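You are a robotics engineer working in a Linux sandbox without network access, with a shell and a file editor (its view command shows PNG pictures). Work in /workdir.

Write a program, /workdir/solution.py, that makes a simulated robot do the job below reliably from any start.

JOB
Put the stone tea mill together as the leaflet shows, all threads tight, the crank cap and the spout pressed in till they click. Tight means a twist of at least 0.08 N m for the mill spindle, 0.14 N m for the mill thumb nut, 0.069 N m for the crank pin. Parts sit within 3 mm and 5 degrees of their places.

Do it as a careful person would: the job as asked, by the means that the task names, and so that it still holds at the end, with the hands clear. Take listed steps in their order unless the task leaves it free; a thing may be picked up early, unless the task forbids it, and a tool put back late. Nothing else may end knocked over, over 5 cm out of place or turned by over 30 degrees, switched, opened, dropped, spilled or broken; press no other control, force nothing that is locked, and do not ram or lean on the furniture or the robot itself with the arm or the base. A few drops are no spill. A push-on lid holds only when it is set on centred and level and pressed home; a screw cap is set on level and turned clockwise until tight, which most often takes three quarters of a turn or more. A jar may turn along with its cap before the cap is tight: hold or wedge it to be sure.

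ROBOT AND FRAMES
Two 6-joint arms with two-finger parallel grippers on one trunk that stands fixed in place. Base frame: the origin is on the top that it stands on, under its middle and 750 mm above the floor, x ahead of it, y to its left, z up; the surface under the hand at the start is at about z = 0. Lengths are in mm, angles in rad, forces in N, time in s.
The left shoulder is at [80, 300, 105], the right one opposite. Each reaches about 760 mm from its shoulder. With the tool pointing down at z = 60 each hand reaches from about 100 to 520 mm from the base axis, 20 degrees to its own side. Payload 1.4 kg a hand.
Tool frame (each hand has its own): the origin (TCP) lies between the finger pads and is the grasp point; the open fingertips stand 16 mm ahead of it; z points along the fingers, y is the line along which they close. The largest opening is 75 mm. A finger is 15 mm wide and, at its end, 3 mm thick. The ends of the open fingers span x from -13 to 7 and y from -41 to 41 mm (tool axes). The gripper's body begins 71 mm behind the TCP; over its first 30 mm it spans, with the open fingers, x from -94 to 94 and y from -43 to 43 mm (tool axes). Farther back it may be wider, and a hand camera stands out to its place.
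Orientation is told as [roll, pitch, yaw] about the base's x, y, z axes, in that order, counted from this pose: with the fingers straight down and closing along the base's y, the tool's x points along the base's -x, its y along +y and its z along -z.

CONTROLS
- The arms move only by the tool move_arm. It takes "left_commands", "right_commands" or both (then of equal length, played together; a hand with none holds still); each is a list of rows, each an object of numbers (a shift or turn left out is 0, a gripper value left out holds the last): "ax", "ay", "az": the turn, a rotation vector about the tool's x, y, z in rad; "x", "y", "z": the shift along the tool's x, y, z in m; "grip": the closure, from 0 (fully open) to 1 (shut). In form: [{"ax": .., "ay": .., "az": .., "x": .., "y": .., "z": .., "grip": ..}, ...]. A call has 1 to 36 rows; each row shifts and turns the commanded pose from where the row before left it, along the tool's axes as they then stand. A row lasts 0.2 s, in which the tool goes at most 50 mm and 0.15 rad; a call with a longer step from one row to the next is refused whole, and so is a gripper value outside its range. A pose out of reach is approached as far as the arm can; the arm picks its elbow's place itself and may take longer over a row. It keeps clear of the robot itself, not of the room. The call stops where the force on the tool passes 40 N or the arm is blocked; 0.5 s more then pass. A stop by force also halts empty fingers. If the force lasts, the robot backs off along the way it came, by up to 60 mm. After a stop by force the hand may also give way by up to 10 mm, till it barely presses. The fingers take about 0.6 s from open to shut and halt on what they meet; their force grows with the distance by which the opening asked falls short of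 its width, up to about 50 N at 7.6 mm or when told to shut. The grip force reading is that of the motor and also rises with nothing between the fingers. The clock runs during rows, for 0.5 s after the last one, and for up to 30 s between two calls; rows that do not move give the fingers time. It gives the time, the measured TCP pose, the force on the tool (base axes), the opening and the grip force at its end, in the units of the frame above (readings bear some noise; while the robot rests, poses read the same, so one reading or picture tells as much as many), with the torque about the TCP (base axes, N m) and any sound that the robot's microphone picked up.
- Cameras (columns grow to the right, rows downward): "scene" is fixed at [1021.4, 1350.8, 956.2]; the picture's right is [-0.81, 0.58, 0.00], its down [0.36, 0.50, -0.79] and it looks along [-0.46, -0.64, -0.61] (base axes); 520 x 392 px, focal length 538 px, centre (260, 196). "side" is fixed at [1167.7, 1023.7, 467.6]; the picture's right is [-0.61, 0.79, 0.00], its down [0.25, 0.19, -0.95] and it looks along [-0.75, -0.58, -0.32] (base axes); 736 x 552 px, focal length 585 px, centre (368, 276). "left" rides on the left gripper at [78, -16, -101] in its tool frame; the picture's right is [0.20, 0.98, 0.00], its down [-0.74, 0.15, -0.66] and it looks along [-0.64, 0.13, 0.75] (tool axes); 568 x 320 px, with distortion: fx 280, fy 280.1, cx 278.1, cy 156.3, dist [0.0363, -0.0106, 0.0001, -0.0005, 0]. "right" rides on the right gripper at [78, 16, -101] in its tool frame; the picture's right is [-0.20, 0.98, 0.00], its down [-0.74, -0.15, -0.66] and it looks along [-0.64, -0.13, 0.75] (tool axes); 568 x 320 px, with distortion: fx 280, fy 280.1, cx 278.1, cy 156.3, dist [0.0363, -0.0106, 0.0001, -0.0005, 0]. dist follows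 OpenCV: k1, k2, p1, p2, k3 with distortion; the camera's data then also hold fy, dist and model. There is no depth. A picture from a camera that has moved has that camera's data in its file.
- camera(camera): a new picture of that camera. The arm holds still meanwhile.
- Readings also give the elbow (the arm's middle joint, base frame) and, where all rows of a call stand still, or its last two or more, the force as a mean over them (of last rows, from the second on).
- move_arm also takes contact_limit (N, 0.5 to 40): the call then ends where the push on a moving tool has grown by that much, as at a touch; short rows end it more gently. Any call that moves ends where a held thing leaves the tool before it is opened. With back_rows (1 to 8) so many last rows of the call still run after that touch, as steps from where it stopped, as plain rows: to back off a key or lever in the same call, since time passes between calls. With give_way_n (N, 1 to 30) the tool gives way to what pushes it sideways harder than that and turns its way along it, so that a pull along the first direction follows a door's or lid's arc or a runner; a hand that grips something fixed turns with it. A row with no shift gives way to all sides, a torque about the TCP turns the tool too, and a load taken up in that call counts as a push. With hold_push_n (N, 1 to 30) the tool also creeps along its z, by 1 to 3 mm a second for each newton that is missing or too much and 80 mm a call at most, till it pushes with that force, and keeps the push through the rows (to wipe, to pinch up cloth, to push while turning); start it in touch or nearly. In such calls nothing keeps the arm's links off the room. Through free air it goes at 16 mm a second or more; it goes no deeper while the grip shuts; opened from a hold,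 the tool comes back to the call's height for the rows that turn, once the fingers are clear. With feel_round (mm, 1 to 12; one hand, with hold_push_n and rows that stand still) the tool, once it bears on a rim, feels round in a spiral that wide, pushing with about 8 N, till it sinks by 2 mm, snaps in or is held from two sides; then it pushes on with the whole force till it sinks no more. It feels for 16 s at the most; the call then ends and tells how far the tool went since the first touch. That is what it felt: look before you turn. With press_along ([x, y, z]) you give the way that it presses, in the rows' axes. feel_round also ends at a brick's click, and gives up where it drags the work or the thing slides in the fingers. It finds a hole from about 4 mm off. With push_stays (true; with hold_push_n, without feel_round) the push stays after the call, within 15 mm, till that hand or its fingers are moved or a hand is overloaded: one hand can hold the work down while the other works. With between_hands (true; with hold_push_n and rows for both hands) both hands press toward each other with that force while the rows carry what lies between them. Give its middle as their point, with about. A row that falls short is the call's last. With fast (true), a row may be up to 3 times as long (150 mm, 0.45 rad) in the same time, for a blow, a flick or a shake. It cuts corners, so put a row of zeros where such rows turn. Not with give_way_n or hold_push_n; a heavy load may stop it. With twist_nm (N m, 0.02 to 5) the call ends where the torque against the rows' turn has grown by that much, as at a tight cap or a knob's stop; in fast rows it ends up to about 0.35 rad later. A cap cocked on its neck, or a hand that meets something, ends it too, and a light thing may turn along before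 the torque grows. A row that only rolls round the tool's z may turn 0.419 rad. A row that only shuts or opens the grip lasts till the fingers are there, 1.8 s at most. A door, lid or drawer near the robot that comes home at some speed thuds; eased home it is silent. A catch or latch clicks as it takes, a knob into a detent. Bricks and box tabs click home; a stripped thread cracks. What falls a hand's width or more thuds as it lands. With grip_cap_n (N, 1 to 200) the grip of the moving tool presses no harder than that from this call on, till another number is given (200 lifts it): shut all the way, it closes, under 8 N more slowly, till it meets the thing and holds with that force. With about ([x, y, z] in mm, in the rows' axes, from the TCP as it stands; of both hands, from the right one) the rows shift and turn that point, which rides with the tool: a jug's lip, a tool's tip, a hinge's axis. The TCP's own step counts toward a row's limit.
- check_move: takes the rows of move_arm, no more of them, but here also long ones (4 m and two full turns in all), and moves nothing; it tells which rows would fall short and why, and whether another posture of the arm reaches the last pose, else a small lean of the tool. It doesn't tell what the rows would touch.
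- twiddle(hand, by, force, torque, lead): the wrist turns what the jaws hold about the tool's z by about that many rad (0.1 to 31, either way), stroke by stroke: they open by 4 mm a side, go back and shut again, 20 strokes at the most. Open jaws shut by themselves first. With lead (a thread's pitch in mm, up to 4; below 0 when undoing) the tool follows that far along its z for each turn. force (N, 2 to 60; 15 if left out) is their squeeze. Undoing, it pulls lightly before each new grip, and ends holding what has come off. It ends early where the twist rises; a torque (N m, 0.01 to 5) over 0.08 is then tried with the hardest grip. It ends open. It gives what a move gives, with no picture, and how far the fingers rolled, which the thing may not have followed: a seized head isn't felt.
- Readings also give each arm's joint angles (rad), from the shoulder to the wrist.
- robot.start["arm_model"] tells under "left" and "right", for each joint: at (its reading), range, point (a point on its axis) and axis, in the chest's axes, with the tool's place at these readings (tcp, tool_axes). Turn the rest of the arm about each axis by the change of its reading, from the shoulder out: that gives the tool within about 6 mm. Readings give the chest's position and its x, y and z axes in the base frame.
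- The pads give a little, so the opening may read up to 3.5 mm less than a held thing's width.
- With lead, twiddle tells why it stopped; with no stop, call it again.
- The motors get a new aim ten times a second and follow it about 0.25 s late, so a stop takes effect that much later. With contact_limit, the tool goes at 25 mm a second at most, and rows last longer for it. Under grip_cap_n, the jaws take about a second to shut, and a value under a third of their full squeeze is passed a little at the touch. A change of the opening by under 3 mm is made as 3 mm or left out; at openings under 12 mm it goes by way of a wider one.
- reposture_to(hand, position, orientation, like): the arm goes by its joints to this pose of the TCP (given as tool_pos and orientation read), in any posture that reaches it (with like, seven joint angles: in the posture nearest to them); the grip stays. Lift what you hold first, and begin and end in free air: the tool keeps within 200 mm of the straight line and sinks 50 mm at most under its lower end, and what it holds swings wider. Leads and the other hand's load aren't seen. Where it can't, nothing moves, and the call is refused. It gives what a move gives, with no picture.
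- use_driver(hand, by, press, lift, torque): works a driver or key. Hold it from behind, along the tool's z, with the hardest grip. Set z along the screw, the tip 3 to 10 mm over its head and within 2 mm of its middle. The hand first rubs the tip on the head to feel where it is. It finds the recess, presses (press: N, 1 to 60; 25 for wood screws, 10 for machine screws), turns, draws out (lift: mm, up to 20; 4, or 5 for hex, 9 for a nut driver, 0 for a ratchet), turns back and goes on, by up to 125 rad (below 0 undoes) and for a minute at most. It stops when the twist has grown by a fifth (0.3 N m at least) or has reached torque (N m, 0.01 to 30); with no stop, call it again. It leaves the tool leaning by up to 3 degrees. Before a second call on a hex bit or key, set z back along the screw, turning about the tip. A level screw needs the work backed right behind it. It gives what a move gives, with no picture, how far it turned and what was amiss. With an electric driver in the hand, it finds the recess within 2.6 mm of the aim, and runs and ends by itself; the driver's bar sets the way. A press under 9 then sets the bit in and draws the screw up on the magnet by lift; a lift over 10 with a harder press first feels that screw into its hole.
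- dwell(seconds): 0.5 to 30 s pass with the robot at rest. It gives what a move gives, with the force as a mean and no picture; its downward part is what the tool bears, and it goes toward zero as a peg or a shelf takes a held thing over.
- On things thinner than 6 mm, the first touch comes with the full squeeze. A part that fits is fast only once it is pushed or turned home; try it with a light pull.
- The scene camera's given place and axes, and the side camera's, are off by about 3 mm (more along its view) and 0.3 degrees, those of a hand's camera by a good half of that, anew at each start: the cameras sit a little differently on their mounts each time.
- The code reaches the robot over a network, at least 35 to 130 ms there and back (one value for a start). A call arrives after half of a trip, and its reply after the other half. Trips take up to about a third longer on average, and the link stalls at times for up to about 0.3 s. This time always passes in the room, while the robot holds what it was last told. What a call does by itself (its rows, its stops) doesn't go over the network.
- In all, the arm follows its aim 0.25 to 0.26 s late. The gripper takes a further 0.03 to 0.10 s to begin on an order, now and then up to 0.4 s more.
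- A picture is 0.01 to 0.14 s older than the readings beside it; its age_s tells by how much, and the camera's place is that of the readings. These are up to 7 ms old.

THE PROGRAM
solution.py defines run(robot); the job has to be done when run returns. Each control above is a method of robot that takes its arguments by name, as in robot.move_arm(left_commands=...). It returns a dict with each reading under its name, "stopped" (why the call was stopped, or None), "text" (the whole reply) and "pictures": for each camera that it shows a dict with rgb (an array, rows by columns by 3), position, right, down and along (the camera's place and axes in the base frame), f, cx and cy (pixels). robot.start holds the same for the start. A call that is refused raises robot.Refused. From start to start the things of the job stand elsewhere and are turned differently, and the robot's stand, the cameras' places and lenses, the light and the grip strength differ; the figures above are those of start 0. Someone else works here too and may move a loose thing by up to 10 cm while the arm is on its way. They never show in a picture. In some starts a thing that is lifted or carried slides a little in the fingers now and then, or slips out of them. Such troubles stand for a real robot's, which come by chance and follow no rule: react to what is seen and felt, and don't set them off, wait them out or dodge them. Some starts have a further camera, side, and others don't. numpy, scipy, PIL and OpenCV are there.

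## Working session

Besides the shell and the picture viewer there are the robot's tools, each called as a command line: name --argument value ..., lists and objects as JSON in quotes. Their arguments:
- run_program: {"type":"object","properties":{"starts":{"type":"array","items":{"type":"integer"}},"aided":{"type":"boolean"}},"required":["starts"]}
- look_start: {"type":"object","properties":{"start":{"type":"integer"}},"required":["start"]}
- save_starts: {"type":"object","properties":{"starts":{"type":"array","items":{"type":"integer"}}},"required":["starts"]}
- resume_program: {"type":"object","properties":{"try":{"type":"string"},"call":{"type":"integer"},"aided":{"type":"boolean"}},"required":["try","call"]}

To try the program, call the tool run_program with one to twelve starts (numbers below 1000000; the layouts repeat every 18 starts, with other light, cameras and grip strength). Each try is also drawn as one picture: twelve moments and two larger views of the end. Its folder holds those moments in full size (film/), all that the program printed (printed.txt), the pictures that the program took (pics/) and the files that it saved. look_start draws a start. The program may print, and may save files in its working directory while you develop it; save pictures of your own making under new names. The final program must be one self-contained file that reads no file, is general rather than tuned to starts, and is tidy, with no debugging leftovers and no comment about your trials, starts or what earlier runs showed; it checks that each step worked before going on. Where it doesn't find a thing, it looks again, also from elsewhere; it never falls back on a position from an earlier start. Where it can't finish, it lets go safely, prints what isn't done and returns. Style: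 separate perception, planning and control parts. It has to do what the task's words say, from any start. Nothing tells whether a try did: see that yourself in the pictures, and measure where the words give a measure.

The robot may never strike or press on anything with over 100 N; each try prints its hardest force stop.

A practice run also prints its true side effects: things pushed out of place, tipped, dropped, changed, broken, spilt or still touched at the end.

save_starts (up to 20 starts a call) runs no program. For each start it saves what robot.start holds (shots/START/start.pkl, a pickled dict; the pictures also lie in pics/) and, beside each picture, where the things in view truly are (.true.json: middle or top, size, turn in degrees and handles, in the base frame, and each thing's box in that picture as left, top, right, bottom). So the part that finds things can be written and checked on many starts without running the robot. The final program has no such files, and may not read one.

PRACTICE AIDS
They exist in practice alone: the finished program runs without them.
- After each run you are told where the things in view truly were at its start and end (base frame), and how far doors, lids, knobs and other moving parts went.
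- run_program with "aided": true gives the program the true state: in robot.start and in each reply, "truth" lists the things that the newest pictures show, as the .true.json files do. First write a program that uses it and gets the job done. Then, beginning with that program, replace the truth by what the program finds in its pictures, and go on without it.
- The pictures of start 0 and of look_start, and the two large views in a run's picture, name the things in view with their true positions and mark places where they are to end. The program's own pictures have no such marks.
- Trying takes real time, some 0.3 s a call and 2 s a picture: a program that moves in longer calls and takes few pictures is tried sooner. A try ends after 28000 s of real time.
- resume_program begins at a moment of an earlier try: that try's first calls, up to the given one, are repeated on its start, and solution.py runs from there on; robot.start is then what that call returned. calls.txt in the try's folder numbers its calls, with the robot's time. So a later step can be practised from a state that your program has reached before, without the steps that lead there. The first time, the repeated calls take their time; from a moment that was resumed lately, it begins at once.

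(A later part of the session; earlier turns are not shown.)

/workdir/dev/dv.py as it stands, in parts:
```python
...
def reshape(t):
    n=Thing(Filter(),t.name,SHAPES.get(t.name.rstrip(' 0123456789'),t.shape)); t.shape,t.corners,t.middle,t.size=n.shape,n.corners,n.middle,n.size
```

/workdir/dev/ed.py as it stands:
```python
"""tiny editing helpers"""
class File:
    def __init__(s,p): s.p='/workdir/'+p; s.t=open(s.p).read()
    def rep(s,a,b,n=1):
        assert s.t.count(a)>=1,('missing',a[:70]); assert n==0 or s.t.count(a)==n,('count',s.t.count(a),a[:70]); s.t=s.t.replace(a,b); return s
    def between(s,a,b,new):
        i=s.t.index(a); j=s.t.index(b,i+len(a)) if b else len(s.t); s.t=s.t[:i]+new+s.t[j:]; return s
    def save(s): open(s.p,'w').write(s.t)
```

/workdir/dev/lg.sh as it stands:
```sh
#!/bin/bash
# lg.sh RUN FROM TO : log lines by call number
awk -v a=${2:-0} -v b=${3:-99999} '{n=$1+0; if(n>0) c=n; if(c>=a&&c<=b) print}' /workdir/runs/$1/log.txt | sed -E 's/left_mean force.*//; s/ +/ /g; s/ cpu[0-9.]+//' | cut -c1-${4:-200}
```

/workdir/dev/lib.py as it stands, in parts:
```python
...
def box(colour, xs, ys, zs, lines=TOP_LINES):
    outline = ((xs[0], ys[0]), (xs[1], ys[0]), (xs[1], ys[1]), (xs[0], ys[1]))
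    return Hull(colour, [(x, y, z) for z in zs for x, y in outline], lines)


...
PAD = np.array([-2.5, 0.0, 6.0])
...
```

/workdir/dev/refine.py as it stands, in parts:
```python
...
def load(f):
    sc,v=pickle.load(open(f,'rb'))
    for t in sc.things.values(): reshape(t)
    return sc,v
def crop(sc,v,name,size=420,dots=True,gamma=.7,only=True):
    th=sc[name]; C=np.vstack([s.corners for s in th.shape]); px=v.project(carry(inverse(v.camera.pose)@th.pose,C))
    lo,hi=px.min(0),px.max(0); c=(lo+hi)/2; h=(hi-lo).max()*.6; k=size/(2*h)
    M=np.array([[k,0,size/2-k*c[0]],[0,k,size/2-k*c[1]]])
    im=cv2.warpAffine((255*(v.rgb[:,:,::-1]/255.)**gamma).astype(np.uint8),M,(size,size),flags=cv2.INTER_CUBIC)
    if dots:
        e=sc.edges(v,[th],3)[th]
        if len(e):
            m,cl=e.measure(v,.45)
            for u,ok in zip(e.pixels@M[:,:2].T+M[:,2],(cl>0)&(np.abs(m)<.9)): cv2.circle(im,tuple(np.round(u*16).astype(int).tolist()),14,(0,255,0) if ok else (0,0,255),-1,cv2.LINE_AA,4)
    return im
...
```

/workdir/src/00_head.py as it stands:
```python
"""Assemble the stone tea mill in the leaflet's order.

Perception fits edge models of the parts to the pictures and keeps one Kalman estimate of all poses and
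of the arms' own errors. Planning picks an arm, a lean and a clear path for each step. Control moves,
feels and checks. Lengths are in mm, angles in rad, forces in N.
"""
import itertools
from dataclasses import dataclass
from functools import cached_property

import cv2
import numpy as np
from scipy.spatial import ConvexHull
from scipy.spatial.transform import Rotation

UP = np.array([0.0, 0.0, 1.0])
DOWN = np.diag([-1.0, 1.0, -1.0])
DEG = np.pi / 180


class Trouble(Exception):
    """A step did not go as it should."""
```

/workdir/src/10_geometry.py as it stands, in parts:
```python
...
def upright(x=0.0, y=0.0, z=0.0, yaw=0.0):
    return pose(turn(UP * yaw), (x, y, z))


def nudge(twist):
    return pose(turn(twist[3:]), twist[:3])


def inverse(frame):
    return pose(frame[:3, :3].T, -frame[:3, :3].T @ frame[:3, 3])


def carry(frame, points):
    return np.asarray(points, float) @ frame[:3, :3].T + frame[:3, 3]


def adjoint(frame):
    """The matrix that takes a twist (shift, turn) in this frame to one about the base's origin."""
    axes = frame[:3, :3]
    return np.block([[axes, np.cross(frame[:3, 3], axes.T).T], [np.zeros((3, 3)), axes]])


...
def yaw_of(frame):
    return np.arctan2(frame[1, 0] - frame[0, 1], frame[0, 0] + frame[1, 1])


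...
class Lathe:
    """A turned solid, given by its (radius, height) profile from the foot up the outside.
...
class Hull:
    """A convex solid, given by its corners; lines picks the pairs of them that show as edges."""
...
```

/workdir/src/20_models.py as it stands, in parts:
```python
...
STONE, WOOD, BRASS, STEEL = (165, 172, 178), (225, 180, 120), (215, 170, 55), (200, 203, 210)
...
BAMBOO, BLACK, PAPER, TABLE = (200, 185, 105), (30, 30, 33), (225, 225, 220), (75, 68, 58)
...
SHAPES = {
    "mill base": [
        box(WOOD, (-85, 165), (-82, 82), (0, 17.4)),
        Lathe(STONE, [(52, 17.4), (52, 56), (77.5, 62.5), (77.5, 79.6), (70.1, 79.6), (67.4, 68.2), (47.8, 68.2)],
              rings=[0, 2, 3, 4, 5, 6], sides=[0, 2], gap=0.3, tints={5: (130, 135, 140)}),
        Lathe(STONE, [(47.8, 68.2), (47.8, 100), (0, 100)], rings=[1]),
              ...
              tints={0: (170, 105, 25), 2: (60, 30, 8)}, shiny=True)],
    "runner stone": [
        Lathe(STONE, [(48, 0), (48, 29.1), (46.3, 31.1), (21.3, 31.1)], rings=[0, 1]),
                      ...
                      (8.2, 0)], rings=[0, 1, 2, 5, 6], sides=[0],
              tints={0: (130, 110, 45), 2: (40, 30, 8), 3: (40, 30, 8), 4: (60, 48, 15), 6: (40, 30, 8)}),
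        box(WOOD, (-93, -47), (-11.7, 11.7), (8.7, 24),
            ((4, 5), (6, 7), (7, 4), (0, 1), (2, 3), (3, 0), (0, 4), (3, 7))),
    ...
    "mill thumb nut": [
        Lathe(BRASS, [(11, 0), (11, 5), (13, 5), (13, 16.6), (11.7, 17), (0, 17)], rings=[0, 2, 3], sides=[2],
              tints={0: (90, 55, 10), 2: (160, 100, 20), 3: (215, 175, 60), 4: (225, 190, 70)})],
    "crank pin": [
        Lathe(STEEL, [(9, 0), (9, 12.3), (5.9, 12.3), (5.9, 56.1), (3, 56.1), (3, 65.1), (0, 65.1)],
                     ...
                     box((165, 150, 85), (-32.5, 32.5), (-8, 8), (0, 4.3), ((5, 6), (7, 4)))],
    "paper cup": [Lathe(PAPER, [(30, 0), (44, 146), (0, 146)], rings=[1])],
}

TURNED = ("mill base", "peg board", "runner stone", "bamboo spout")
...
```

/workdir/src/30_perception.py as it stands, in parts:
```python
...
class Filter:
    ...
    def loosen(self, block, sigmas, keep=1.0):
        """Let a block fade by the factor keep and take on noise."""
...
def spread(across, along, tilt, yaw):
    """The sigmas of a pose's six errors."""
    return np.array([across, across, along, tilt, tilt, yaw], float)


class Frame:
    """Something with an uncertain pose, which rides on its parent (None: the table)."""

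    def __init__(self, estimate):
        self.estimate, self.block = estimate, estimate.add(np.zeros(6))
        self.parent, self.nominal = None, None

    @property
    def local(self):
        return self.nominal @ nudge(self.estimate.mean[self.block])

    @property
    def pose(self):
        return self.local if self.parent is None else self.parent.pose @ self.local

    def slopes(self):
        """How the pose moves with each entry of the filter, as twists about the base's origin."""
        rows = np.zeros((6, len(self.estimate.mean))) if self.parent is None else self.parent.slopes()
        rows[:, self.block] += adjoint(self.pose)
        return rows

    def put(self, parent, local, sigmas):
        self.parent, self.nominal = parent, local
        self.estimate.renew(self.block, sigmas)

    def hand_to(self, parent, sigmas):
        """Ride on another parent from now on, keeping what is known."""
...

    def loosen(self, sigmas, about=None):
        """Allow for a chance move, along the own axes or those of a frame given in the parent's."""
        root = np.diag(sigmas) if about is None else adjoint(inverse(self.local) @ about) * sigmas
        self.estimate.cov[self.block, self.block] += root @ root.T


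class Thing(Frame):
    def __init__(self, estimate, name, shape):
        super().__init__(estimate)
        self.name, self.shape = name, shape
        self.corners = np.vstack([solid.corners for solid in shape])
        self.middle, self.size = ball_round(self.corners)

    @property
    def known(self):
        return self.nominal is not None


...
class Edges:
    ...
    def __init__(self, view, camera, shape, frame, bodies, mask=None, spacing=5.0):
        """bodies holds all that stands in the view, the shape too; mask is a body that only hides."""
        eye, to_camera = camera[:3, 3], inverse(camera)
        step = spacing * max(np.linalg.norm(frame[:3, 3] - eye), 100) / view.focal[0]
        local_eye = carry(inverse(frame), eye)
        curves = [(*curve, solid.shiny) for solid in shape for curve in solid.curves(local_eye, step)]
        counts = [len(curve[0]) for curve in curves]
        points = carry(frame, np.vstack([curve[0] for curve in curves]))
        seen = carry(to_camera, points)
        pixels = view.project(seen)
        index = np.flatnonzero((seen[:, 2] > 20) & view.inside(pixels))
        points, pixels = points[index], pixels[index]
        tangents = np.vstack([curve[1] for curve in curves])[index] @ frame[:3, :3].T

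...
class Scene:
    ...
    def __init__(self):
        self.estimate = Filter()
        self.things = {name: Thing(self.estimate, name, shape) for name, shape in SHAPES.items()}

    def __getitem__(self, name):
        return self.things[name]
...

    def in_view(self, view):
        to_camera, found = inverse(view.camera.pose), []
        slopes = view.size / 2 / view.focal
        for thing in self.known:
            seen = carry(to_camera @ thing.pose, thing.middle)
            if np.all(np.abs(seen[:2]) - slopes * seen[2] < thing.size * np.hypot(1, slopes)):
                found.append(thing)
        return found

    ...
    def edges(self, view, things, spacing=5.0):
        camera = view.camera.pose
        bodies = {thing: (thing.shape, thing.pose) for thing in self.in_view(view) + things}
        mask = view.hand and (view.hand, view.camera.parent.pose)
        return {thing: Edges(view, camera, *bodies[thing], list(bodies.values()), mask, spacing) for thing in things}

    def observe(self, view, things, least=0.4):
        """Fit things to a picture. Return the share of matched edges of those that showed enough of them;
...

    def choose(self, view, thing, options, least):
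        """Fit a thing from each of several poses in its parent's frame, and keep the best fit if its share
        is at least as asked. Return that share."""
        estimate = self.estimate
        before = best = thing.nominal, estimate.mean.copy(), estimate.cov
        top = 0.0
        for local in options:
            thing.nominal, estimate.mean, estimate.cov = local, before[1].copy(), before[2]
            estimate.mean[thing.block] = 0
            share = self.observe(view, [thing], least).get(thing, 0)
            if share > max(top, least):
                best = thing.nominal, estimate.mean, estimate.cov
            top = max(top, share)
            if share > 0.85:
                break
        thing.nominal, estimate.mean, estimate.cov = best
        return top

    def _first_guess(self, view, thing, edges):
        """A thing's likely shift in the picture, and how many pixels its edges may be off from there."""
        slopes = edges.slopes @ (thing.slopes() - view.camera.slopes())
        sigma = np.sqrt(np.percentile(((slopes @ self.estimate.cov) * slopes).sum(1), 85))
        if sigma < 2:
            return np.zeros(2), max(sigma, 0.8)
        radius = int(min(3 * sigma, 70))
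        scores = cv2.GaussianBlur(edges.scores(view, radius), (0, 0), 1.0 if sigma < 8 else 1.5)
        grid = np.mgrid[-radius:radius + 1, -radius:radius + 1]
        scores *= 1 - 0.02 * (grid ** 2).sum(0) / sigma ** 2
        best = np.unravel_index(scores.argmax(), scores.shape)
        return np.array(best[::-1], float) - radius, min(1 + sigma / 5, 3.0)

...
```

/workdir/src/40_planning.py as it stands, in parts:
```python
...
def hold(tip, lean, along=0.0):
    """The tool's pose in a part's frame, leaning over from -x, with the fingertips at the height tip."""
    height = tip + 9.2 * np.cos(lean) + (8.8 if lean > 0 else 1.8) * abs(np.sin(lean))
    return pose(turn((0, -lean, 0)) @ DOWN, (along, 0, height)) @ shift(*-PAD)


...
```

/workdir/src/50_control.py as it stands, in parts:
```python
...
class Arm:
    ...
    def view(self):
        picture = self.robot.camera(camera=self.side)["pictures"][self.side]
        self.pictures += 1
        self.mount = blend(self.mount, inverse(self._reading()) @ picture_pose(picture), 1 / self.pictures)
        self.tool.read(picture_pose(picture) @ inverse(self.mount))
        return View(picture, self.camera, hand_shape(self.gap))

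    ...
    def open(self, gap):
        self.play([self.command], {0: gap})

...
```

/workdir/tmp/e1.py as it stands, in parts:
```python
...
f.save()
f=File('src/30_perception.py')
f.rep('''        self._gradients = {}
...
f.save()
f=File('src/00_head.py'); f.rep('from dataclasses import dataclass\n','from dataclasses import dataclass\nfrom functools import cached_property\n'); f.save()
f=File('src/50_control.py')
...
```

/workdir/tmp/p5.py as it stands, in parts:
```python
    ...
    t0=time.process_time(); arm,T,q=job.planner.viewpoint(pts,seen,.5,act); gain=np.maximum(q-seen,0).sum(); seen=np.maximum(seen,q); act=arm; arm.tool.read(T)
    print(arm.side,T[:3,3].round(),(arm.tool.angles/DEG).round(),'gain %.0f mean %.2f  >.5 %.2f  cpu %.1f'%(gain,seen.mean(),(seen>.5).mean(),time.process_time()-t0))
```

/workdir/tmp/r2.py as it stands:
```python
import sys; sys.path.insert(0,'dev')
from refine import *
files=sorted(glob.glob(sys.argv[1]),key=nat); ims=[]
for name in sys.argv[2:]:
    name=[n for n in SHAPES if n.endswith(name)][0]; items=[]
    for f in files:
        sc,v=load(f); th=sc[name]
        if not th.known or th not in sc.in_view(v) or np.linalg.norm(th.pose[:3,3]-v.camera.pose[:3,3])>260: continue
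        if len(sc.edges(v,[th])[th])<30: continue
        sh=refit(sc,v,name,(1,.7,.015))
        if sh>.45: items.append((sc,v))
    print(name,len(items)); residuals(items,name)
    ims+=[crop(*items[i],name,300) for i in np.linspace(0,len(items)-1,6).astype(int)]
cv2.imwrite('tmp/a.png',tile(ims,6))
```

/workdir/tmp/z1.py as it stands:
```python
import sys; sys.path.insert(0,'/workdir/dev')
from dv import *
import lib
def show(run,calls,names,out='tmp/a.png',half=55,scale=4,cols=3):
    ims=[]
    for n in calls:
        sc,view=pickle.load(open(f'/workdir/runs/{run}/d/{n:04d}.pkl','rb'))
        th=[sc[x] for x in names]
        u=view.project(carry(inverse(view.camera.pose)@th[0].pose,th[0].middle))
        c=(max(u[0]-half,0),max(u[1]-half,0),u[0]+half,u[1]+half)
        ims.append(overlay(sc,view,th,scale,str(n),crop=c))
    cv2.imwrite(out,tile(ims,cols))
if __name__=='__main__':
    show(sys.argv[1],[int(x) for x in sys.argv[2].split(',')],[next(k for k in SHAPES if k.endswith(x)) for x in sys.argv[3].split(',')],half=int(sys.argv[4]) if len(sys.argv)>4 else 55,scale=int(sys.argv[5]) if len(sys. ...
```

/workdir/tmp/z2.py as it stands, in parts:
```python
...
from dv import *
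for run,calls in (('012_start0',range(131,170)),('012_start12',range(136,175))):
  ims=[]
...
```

```bash
cd /workdir; cat > tmp/e2.py <<'P'
import sys; sys.path.insert(0,'dev')
from ed import File
f=File('src/20_models.py')
f.rep('''              tints={0: (130, 110, 45), 2: (40, 30, 8), 3: (40, 30, 8), 4: (60, 48, 15), 6: (40, 30, 8)}),
        box(WOOD''','''              tints={0: (130, 110, 45), 2: (40, 30, 8), 3: (40, 30, 8), 4: (60, 48, 15), 6: (40, 30, 8)})],
    "crank": [
        box(WOOD''')
f.between('''        Lathe(BRASS, [(11, 0), (11, 5)''','''    "crank pin"''','''        Lathe(BRASS, [(7, 0), (7, 4.5), (13, 4.5), (13, 16.6), (11.7, 17), (0, 17)], rings=[2, 3], sides=[2],
              tints={0: (90, 55, 10), 2: (160, 100, 20), 3: (215, 175, 60), 4: (225, 190, 70)})],
''')
f.rep('''    "paper cup": [Lathe(PAPER, [(30, 0), (44, 146), (0, 146)], rings=[1])],
}
''','''    "paper cup": [Lathe(PAPER, [(30, 0), (44, 146), (41, 146), (28, 6), (0, 6)], rings=[0, 1, 2],
                        tints={2: (150, 150, 140)})],
}
SHAPES["other paper cup"] = SHAPES["paper cup"]
''')
f.save()
f=File('src/30_perception.py')
f.between('''    def loosen(self, sigmas, about=None):''','''class Thing''','''    def loosen(self, sigmas, about=None, twist=None):
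        """Allow for a chance move, and make a guessed one, along the own axes or those of a frame given in
        the parent's."""
        about = np.eye(4) if about is None else inverse(self.local) @ about
        root = adjoint(about) * sigmas
        self.estimate.cov[self.block, self.block] += root @ root.T
        if twist is not None:
            self.nominal = self.local @ about @ nudge(twist) @ inverse(about)
            self.estimate.mean[self.block] = 0

    def rides_on(self, other):
        return self.parent is other or isinstance(self.parent, Frame) and self.parent.rides_on(other)


''')
f.rep('''        return self.nominal is not None
''','''        return self.nominal is not None and (not isinstance(self.parent, Thing) or self.parent.known)
''')
f.rep('''        self.things = {name: Thing(self.estimate, name, shape) for name, shape in SHAPES.items()}
''','''        self.things = {name: Thing(self.estimate, name, shape) for name, shape in SHAPES.items()}
        self["crank"].put(self["runner stone"], np.eye(4), np.zeros(6))
''')
f.rep('''    def in_view(self, view):''','''    @property
    def state(self):
        frames = [(thing, thing.parent, thing.nominal) for thing in self.things.values()]
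        return self.estimate.mean.copy(), self.estimate.cov.copy(), frames

    @state.setter
    def state(self, state):
        self.estimate.mean, self.estimate.cov = state[0].copy(), state[1].copy()
        for thing, thing.parent, thing.nominal in state[2]:
            pass

    def in_view(self, view):''')
f.between('''    def choose(self, view, thing, options, least):''','''    def _first_guess''','''    def choose(self, view, thing, guesses, least):
        """Fit a thing as it is, and unless that fits well also after each guess at how it moved, which has to
        fit clearly better. Keep the best fit if its share is at least as asked, and return that share."""
        before = best = self.state
        top = 0.0
        for guess in [None, *guesses]:
            if guess:
                guess()
            share = self.observe(view, [thing], 0).get(thing, 0 if guess else 1) - 0.1 * bool(guess)
            if share > top:
                top, best = share, self.state
            self.state = before
            if top > 0.75:
                break
        if top >= least:
            self.state = best
        return top

''')
f.rep('''        for thing, thing.parent, thing.nominal in state[2]:
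            pass
''','''        for thing, parent, nominal in state[2]:
            thing.parent, thing.nominal = parent, nominal
''')
f.rep('''        step = spacing * max(np.linalg.norm(frame[:3, 3] - eye), 100) / view.focal[0]
''','''        step = spacing * max(np.linalg.norm(frame[:3, 3] - eye), 100) / view.focal[0]
        step = min(step, max(step / 2, max(solid.size for solid in shape) / 10))
''')
f.save()
f=File('src/00_head.py'); f.rep('import cached_property','import cached_property, partial'); f.save()
P
python3 tmp/e2.py; ./build.sh; cat >> dev/dv.py <<'P'
def upgrade(sc):
    for n in SHAPES:
        if n not in sc.things:
            sc.things[n]=Thing(sc.estimate,n,SHAPES[n])
            if n=='crank': sc[n].put(sc['runner stone'],np.eye(4),np.zeros(6))
    for t in sc.things.values(): reshape(t)
def dump(run,n):
    sc,v=pickle.load(open(f'/workdir/runs/{run}/d/{n:04d}.pkl','rb')); upgrade(sc)
    if v.hand: v.hand=[Hull(BLACK,h.corners) for h in v.hand]
    return sc,v
P
python3 - <<'P'
import sys; sys.path.insert(0,'/workdir/dev')
from ed import File
f=File('dev/refine.py'); f.between("    sc,v=pickle.load(open(f,'rb'))","def crop","    return dump(f.split('/')[-3],int(f[-8:-4]))\n"); f.save()
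f=File('tmp/z1.py'); f.rep("pickle.load(open(f'/workdir/runs/{run}/d/{n:04d}.pkl','rb'))","dump(run,n)"); f.save()
P
python3 tmp/r2.py 'runs/012_start[01]*/d/0[123]*.pkl' nut cap
cat > tmp/z4.py <<'P'
import sys; sys.path.insert(0,'/workdir/dev')
from dv import *
for run,calls in (('012_start0',(133,135,144,169,201,222,307,318,320,325)),('012_start12',(138,149,162,174,190,192))):
  for n in calls:
    sc,v=dump(run,n); r=sc['runner stone']; c=sc['crank']; t0=time.process_time()
    r.loosen(spread(0,0,0,.02)); out=[]
    for a in (0,.1,-.1,.2,-.2,.3,-.3):
        st=sc.state; r.loosen(spread(0,0,0,.05),twist=np.r_[0,0,0,0,0,a]); s=sc.observe(v,[c],0).get(c,-1); out.append('%.2f@%.0f'%(s,yaw_of(r.pose)/DEG)); sc.state=st
    print(run,n,len(sc.edges(v,[c])[c]),*out,'cpu %.1f'%(time.process_time()-t0))
P
python3 tmp/z4.py
```

```text
mill thumb nut 25
  ring r13.0 z4.5 n518  dr -0.04 dz 0.23  match now 0.51 after 0.56
  ring r13.0 z16.6 n1024  dr -0.08 dz 0.00  match now 0.82 after 0.82
  side r0.0 z5.0 n84  dr 0.09 dz 0.00  match now 0.95 after 0.96
  side r0.0 z10.0 n63  dr 0.12 dz 0.00  match now 0.90 after 0.90
  side r0.0 z15.0 n21  dr 0.09 dz 0.00  match now 1.00 after 1.00
crank cap 6
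  ring r9.8 z-0.0 n115  dr -0.04 dz 0.05  match now 1.00 after 1.00
  ring r9.8 z10.5 n69  dr 0.12 dz -0.23  match now 0.90 after 0.96
  ring r8.8 z13.6 n69  dr -0.31 dz 0.04  match now 0.65 after 0.71
  ring r8.7 z13.6 n138  dr -0.29 dz 0.13  match now 0.57 after 0.66
  ring r6.0 z16.0 n68  dr 0.68 dz -0.50  match now 0.72 after 0.82
  side r0.0 z0.0 n38  dr -0.01 dz -0.00  match now 1.00 after 1.00
  side r0.0 z5.0 n43  dr 0.03 dz 0.00  match now 1.00 after 1.00
  side r0.0 z10.0 n46  dr 0.02 dz -0.00  match now 0.91 after 0.91
  side r0.0 z15.0 n10  dr -0.10 dz -0.00  match now 0.90 after 0.90
012_start0 133 59 0.93@-112 0.93@-112 0.93@-112 0.95@-112 0.92@-112 0.25@-101 0.21@-122 cpu 0.7
012_start0 135 44 0.82@-112 0.84@-112 0.82@-112 0.30@-101 0.16@-120 0.33@-101 0.15@-125 cpu 0.8
012_start0 144 16 0.81@-165 0.75@-165 0.69@-165 0.21@-152 0.10@-172 0.21@-151 -1.00@178 cpu 0.5
012_start0 169 6 -1.00@90 -1.00@95 -1.00@84 0.95@103 -1.00@78 0.95@104 -1.00@72 cpu 0.2
012_start0 201 65 0.97@103 0.98@103 0.32@92 0.97@103 0.21@82 0.95@104 0.22@68 cpu 0.9
012_start0 222 65 0.95@103 0.97@103 0.25@92 0.95@104 0.26@82 0.95@104 0.18@68 cpu 0.9
012_start0 307 4 -1.00@90 0.46@102 -1.00@84 0.33@102 -1.00@79 0.42@102 -1.00@73 cpu 0.2
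012_start0 318 83 0.33@101 0.87@104 0.13@84 0.87@104 0.20@81 0.87@104 0.07@73 cpu 0.9
012_start0 320 76 0.28@101 0.93@104 0.10@79 0.93@104 0.14@81 0.92@104 0.08@72 cpu 1.0
012_start0 325 63 0.93@104 0.93@104 0.36@95 0.93@104 0.14@80 0.93@104 0.19@78 cpu 0.8
012_start12 138 68 0.85@104 0.87@105 0.84@104 0.91@105 0.82@104 0.26@112 0.25@95 cpu 0.7
012_start12 149 52 0.90@-134 0.88@-134 0.85@-134 0.85@-134 0.30@-141 0.33@-117 0.15@-157 cpu 0.7
012_start12 162 68 0.91@-134 0.91@-134 0.91@-134 0.91@-134 0.93@-134 -1.00@-117 0.22@-142 cpu 0.7
012_start12 174 81 0.83@-99 0.31@-82 0.86@-99 0.23@-73 0.86@-99 0.14@-68 0.87@-99 cpu 0.8
012_start12 190 78 0.88@-99 0.26@-96 0.88@-99 0.24@-86 0.91@-99 0.12@-70 0.90@-99 cpu 0.9
012_start12 192 78 0.87@-99 0.25@-97 0.89@-99 0.13@-86 0.92@-99 0.10@-76 0.91@-99 cpu 0.9
```

View /workdir/tmp/a.png

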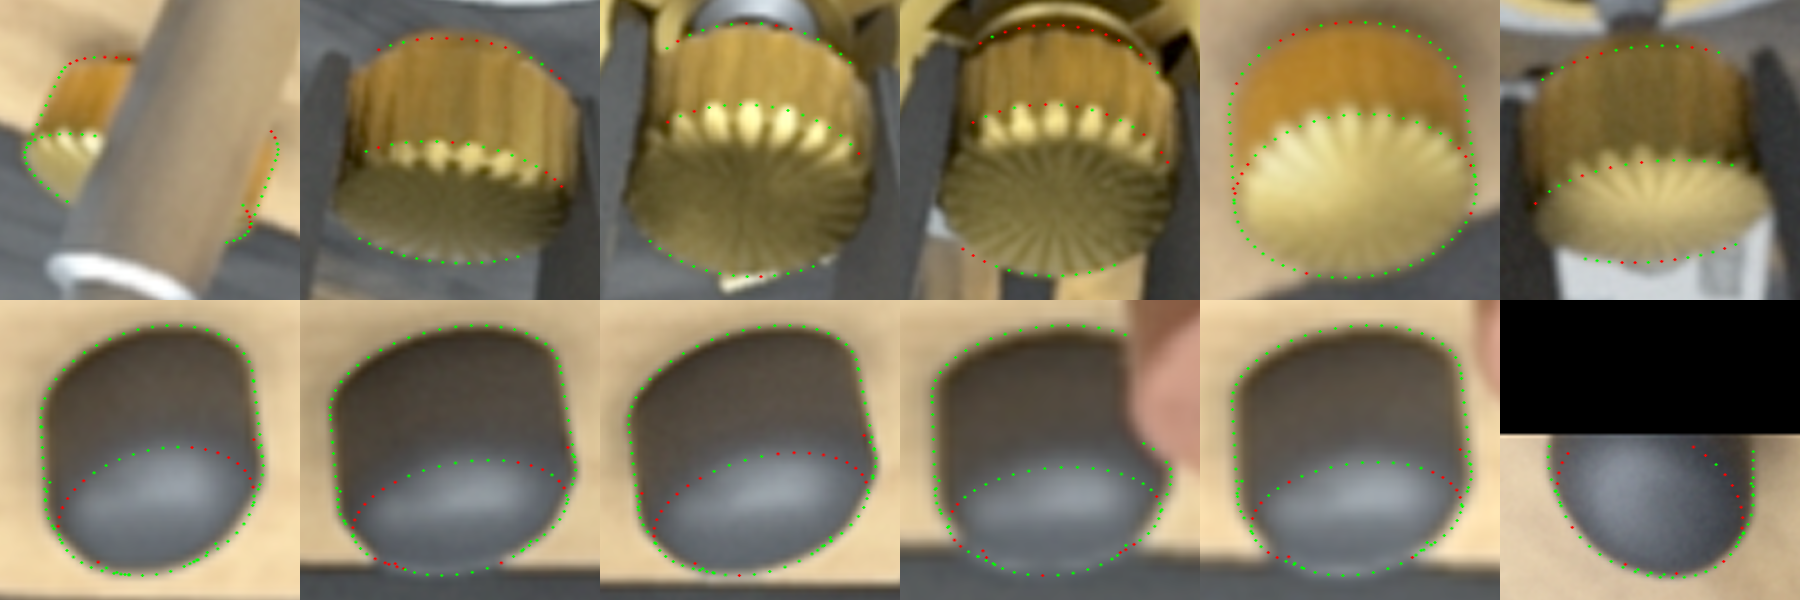

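```bash
cd /workdir; cat > tmp/z5.py <<'P'
import sys; sys.path.insert(0,'/workdir/dev')
from dv import *
for run,calls in (('012_start12',(187,190,192,198)),('012_start0',(180,183,185))):
  for n in calls:
    sc,v=dump(run,n); t=sc['mill thumb nut']; G=inverse(t.local)
    az=np.arctan2(G[1,1],G[0,1])-np.pi/2; G=upright(yaw=-az)@G
    print(run,n,'PAD in nut',carry(G,PAD),'lean %.1f'%np.degrees(np.arccos(-G[2,2])), 'side tilt %.1f'%np.degrees(G[2,1]),'wanted',carry(hold(2.5,25*DEG),PAD))
P
python3 tmp/z5.py; dev/lg.sh 012_start12 187 192 170 | grep choose
```

```text
012_start12 187 PAD in nut [ 2.16 -0.43 13.29] lean 24.1 side tilt -0.2 wanted [ 0.    0.   14.56]
012_start12 190 PAD in nut [ 2.16 -0.31 13.38] lean 25.4 side tilt -0.4 wanted [ 0.    0.   14.56]
012_start12 192 PAD in nut [ 3.78 -0.39 12.45] lean 29.1 side tilt -0.4 wanted [ 0.    0.   14.56]
012_start12 198 PAD in nut [ 4.16 -0.55 12.16] lean 29.0 side tilt -0.3 wanted [ 0.    0.   14.56]
012_start0 180 PAD in nut [ 2.36 -0.1  13.51] lean 24.4 side tilt 0.1 wanted [ 0.    0.   14.56]
012_start0 183 PAD in nut [ 1.56 -0.03 13.93] lean 23.7 side tilt 0.1 wanted [ 0.    0.   14.56]
012_start0 185 PAD in nut [ 0.87 -0.14 14.23] lean 23.7 side tilt 0.0 wanted [ 0.    0.   14.56]
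 187 look look.choose cam(0.0,0.0,-0.0) nut=0.59 nut(-0.5,-1.5,0.6)
 187 look look.choose cam(0.0,0.0,-0.0) nut=0.54
 187 look look.choose cam(0.0,0.0,-0.0) nut=0.54 nut(-0.6,-2.3,0.3)
 187 look look.choose cam(0.0,0.0,0.0) nut=0.22
 187 look look.choose cam(-0.0,0.0,0.1) nut=0.56 nut(0.0,0.2,-1.7)
 187 look look.choose cam(0.0,0.0,0.0) nut=0.14
 187 look look.choose cam(0.0,0.0,0.0) nut=0.31
 190 look look.choose cam(0.0,0.0,0.0) nut=0.57
 190 look look.choose cam(-0.0,-0.0,-0.0) nut=0.50
 190 look look.choose cam(0.0,0.0,0.0) nut=0.31
 190 look look.choose cam(0.0,0.0,0.0) nut=0.27
 190 look look.choose cam(0.0,0.0,0.0) nut=0.34
 190 look look.choose cam(0.0,0.0,0.0) nut=0.30
 190 look look.choose cam(0.0,0.0,0.0) nut=0.30
 192 look look.choose cam(-0.0,0.0,-0.0) nut=0.58
 192 look look.choose cam(-0.0,-0.0,-0.0) nut=0.66
 192 look look.choose cam(0.0,0.0,0.0) nut=0.39
 192 look look.choose cam(0.0,0.0,0.0) nut=0.37
 192 look look.choose cam(0.0,0.0,0.0) nut=0.29
 192 look look.choose cam(0.0,0.0,0.0) nut=0.24
 192 look look.choose cam(0.0,0.0,0.0) nut=0.29
```

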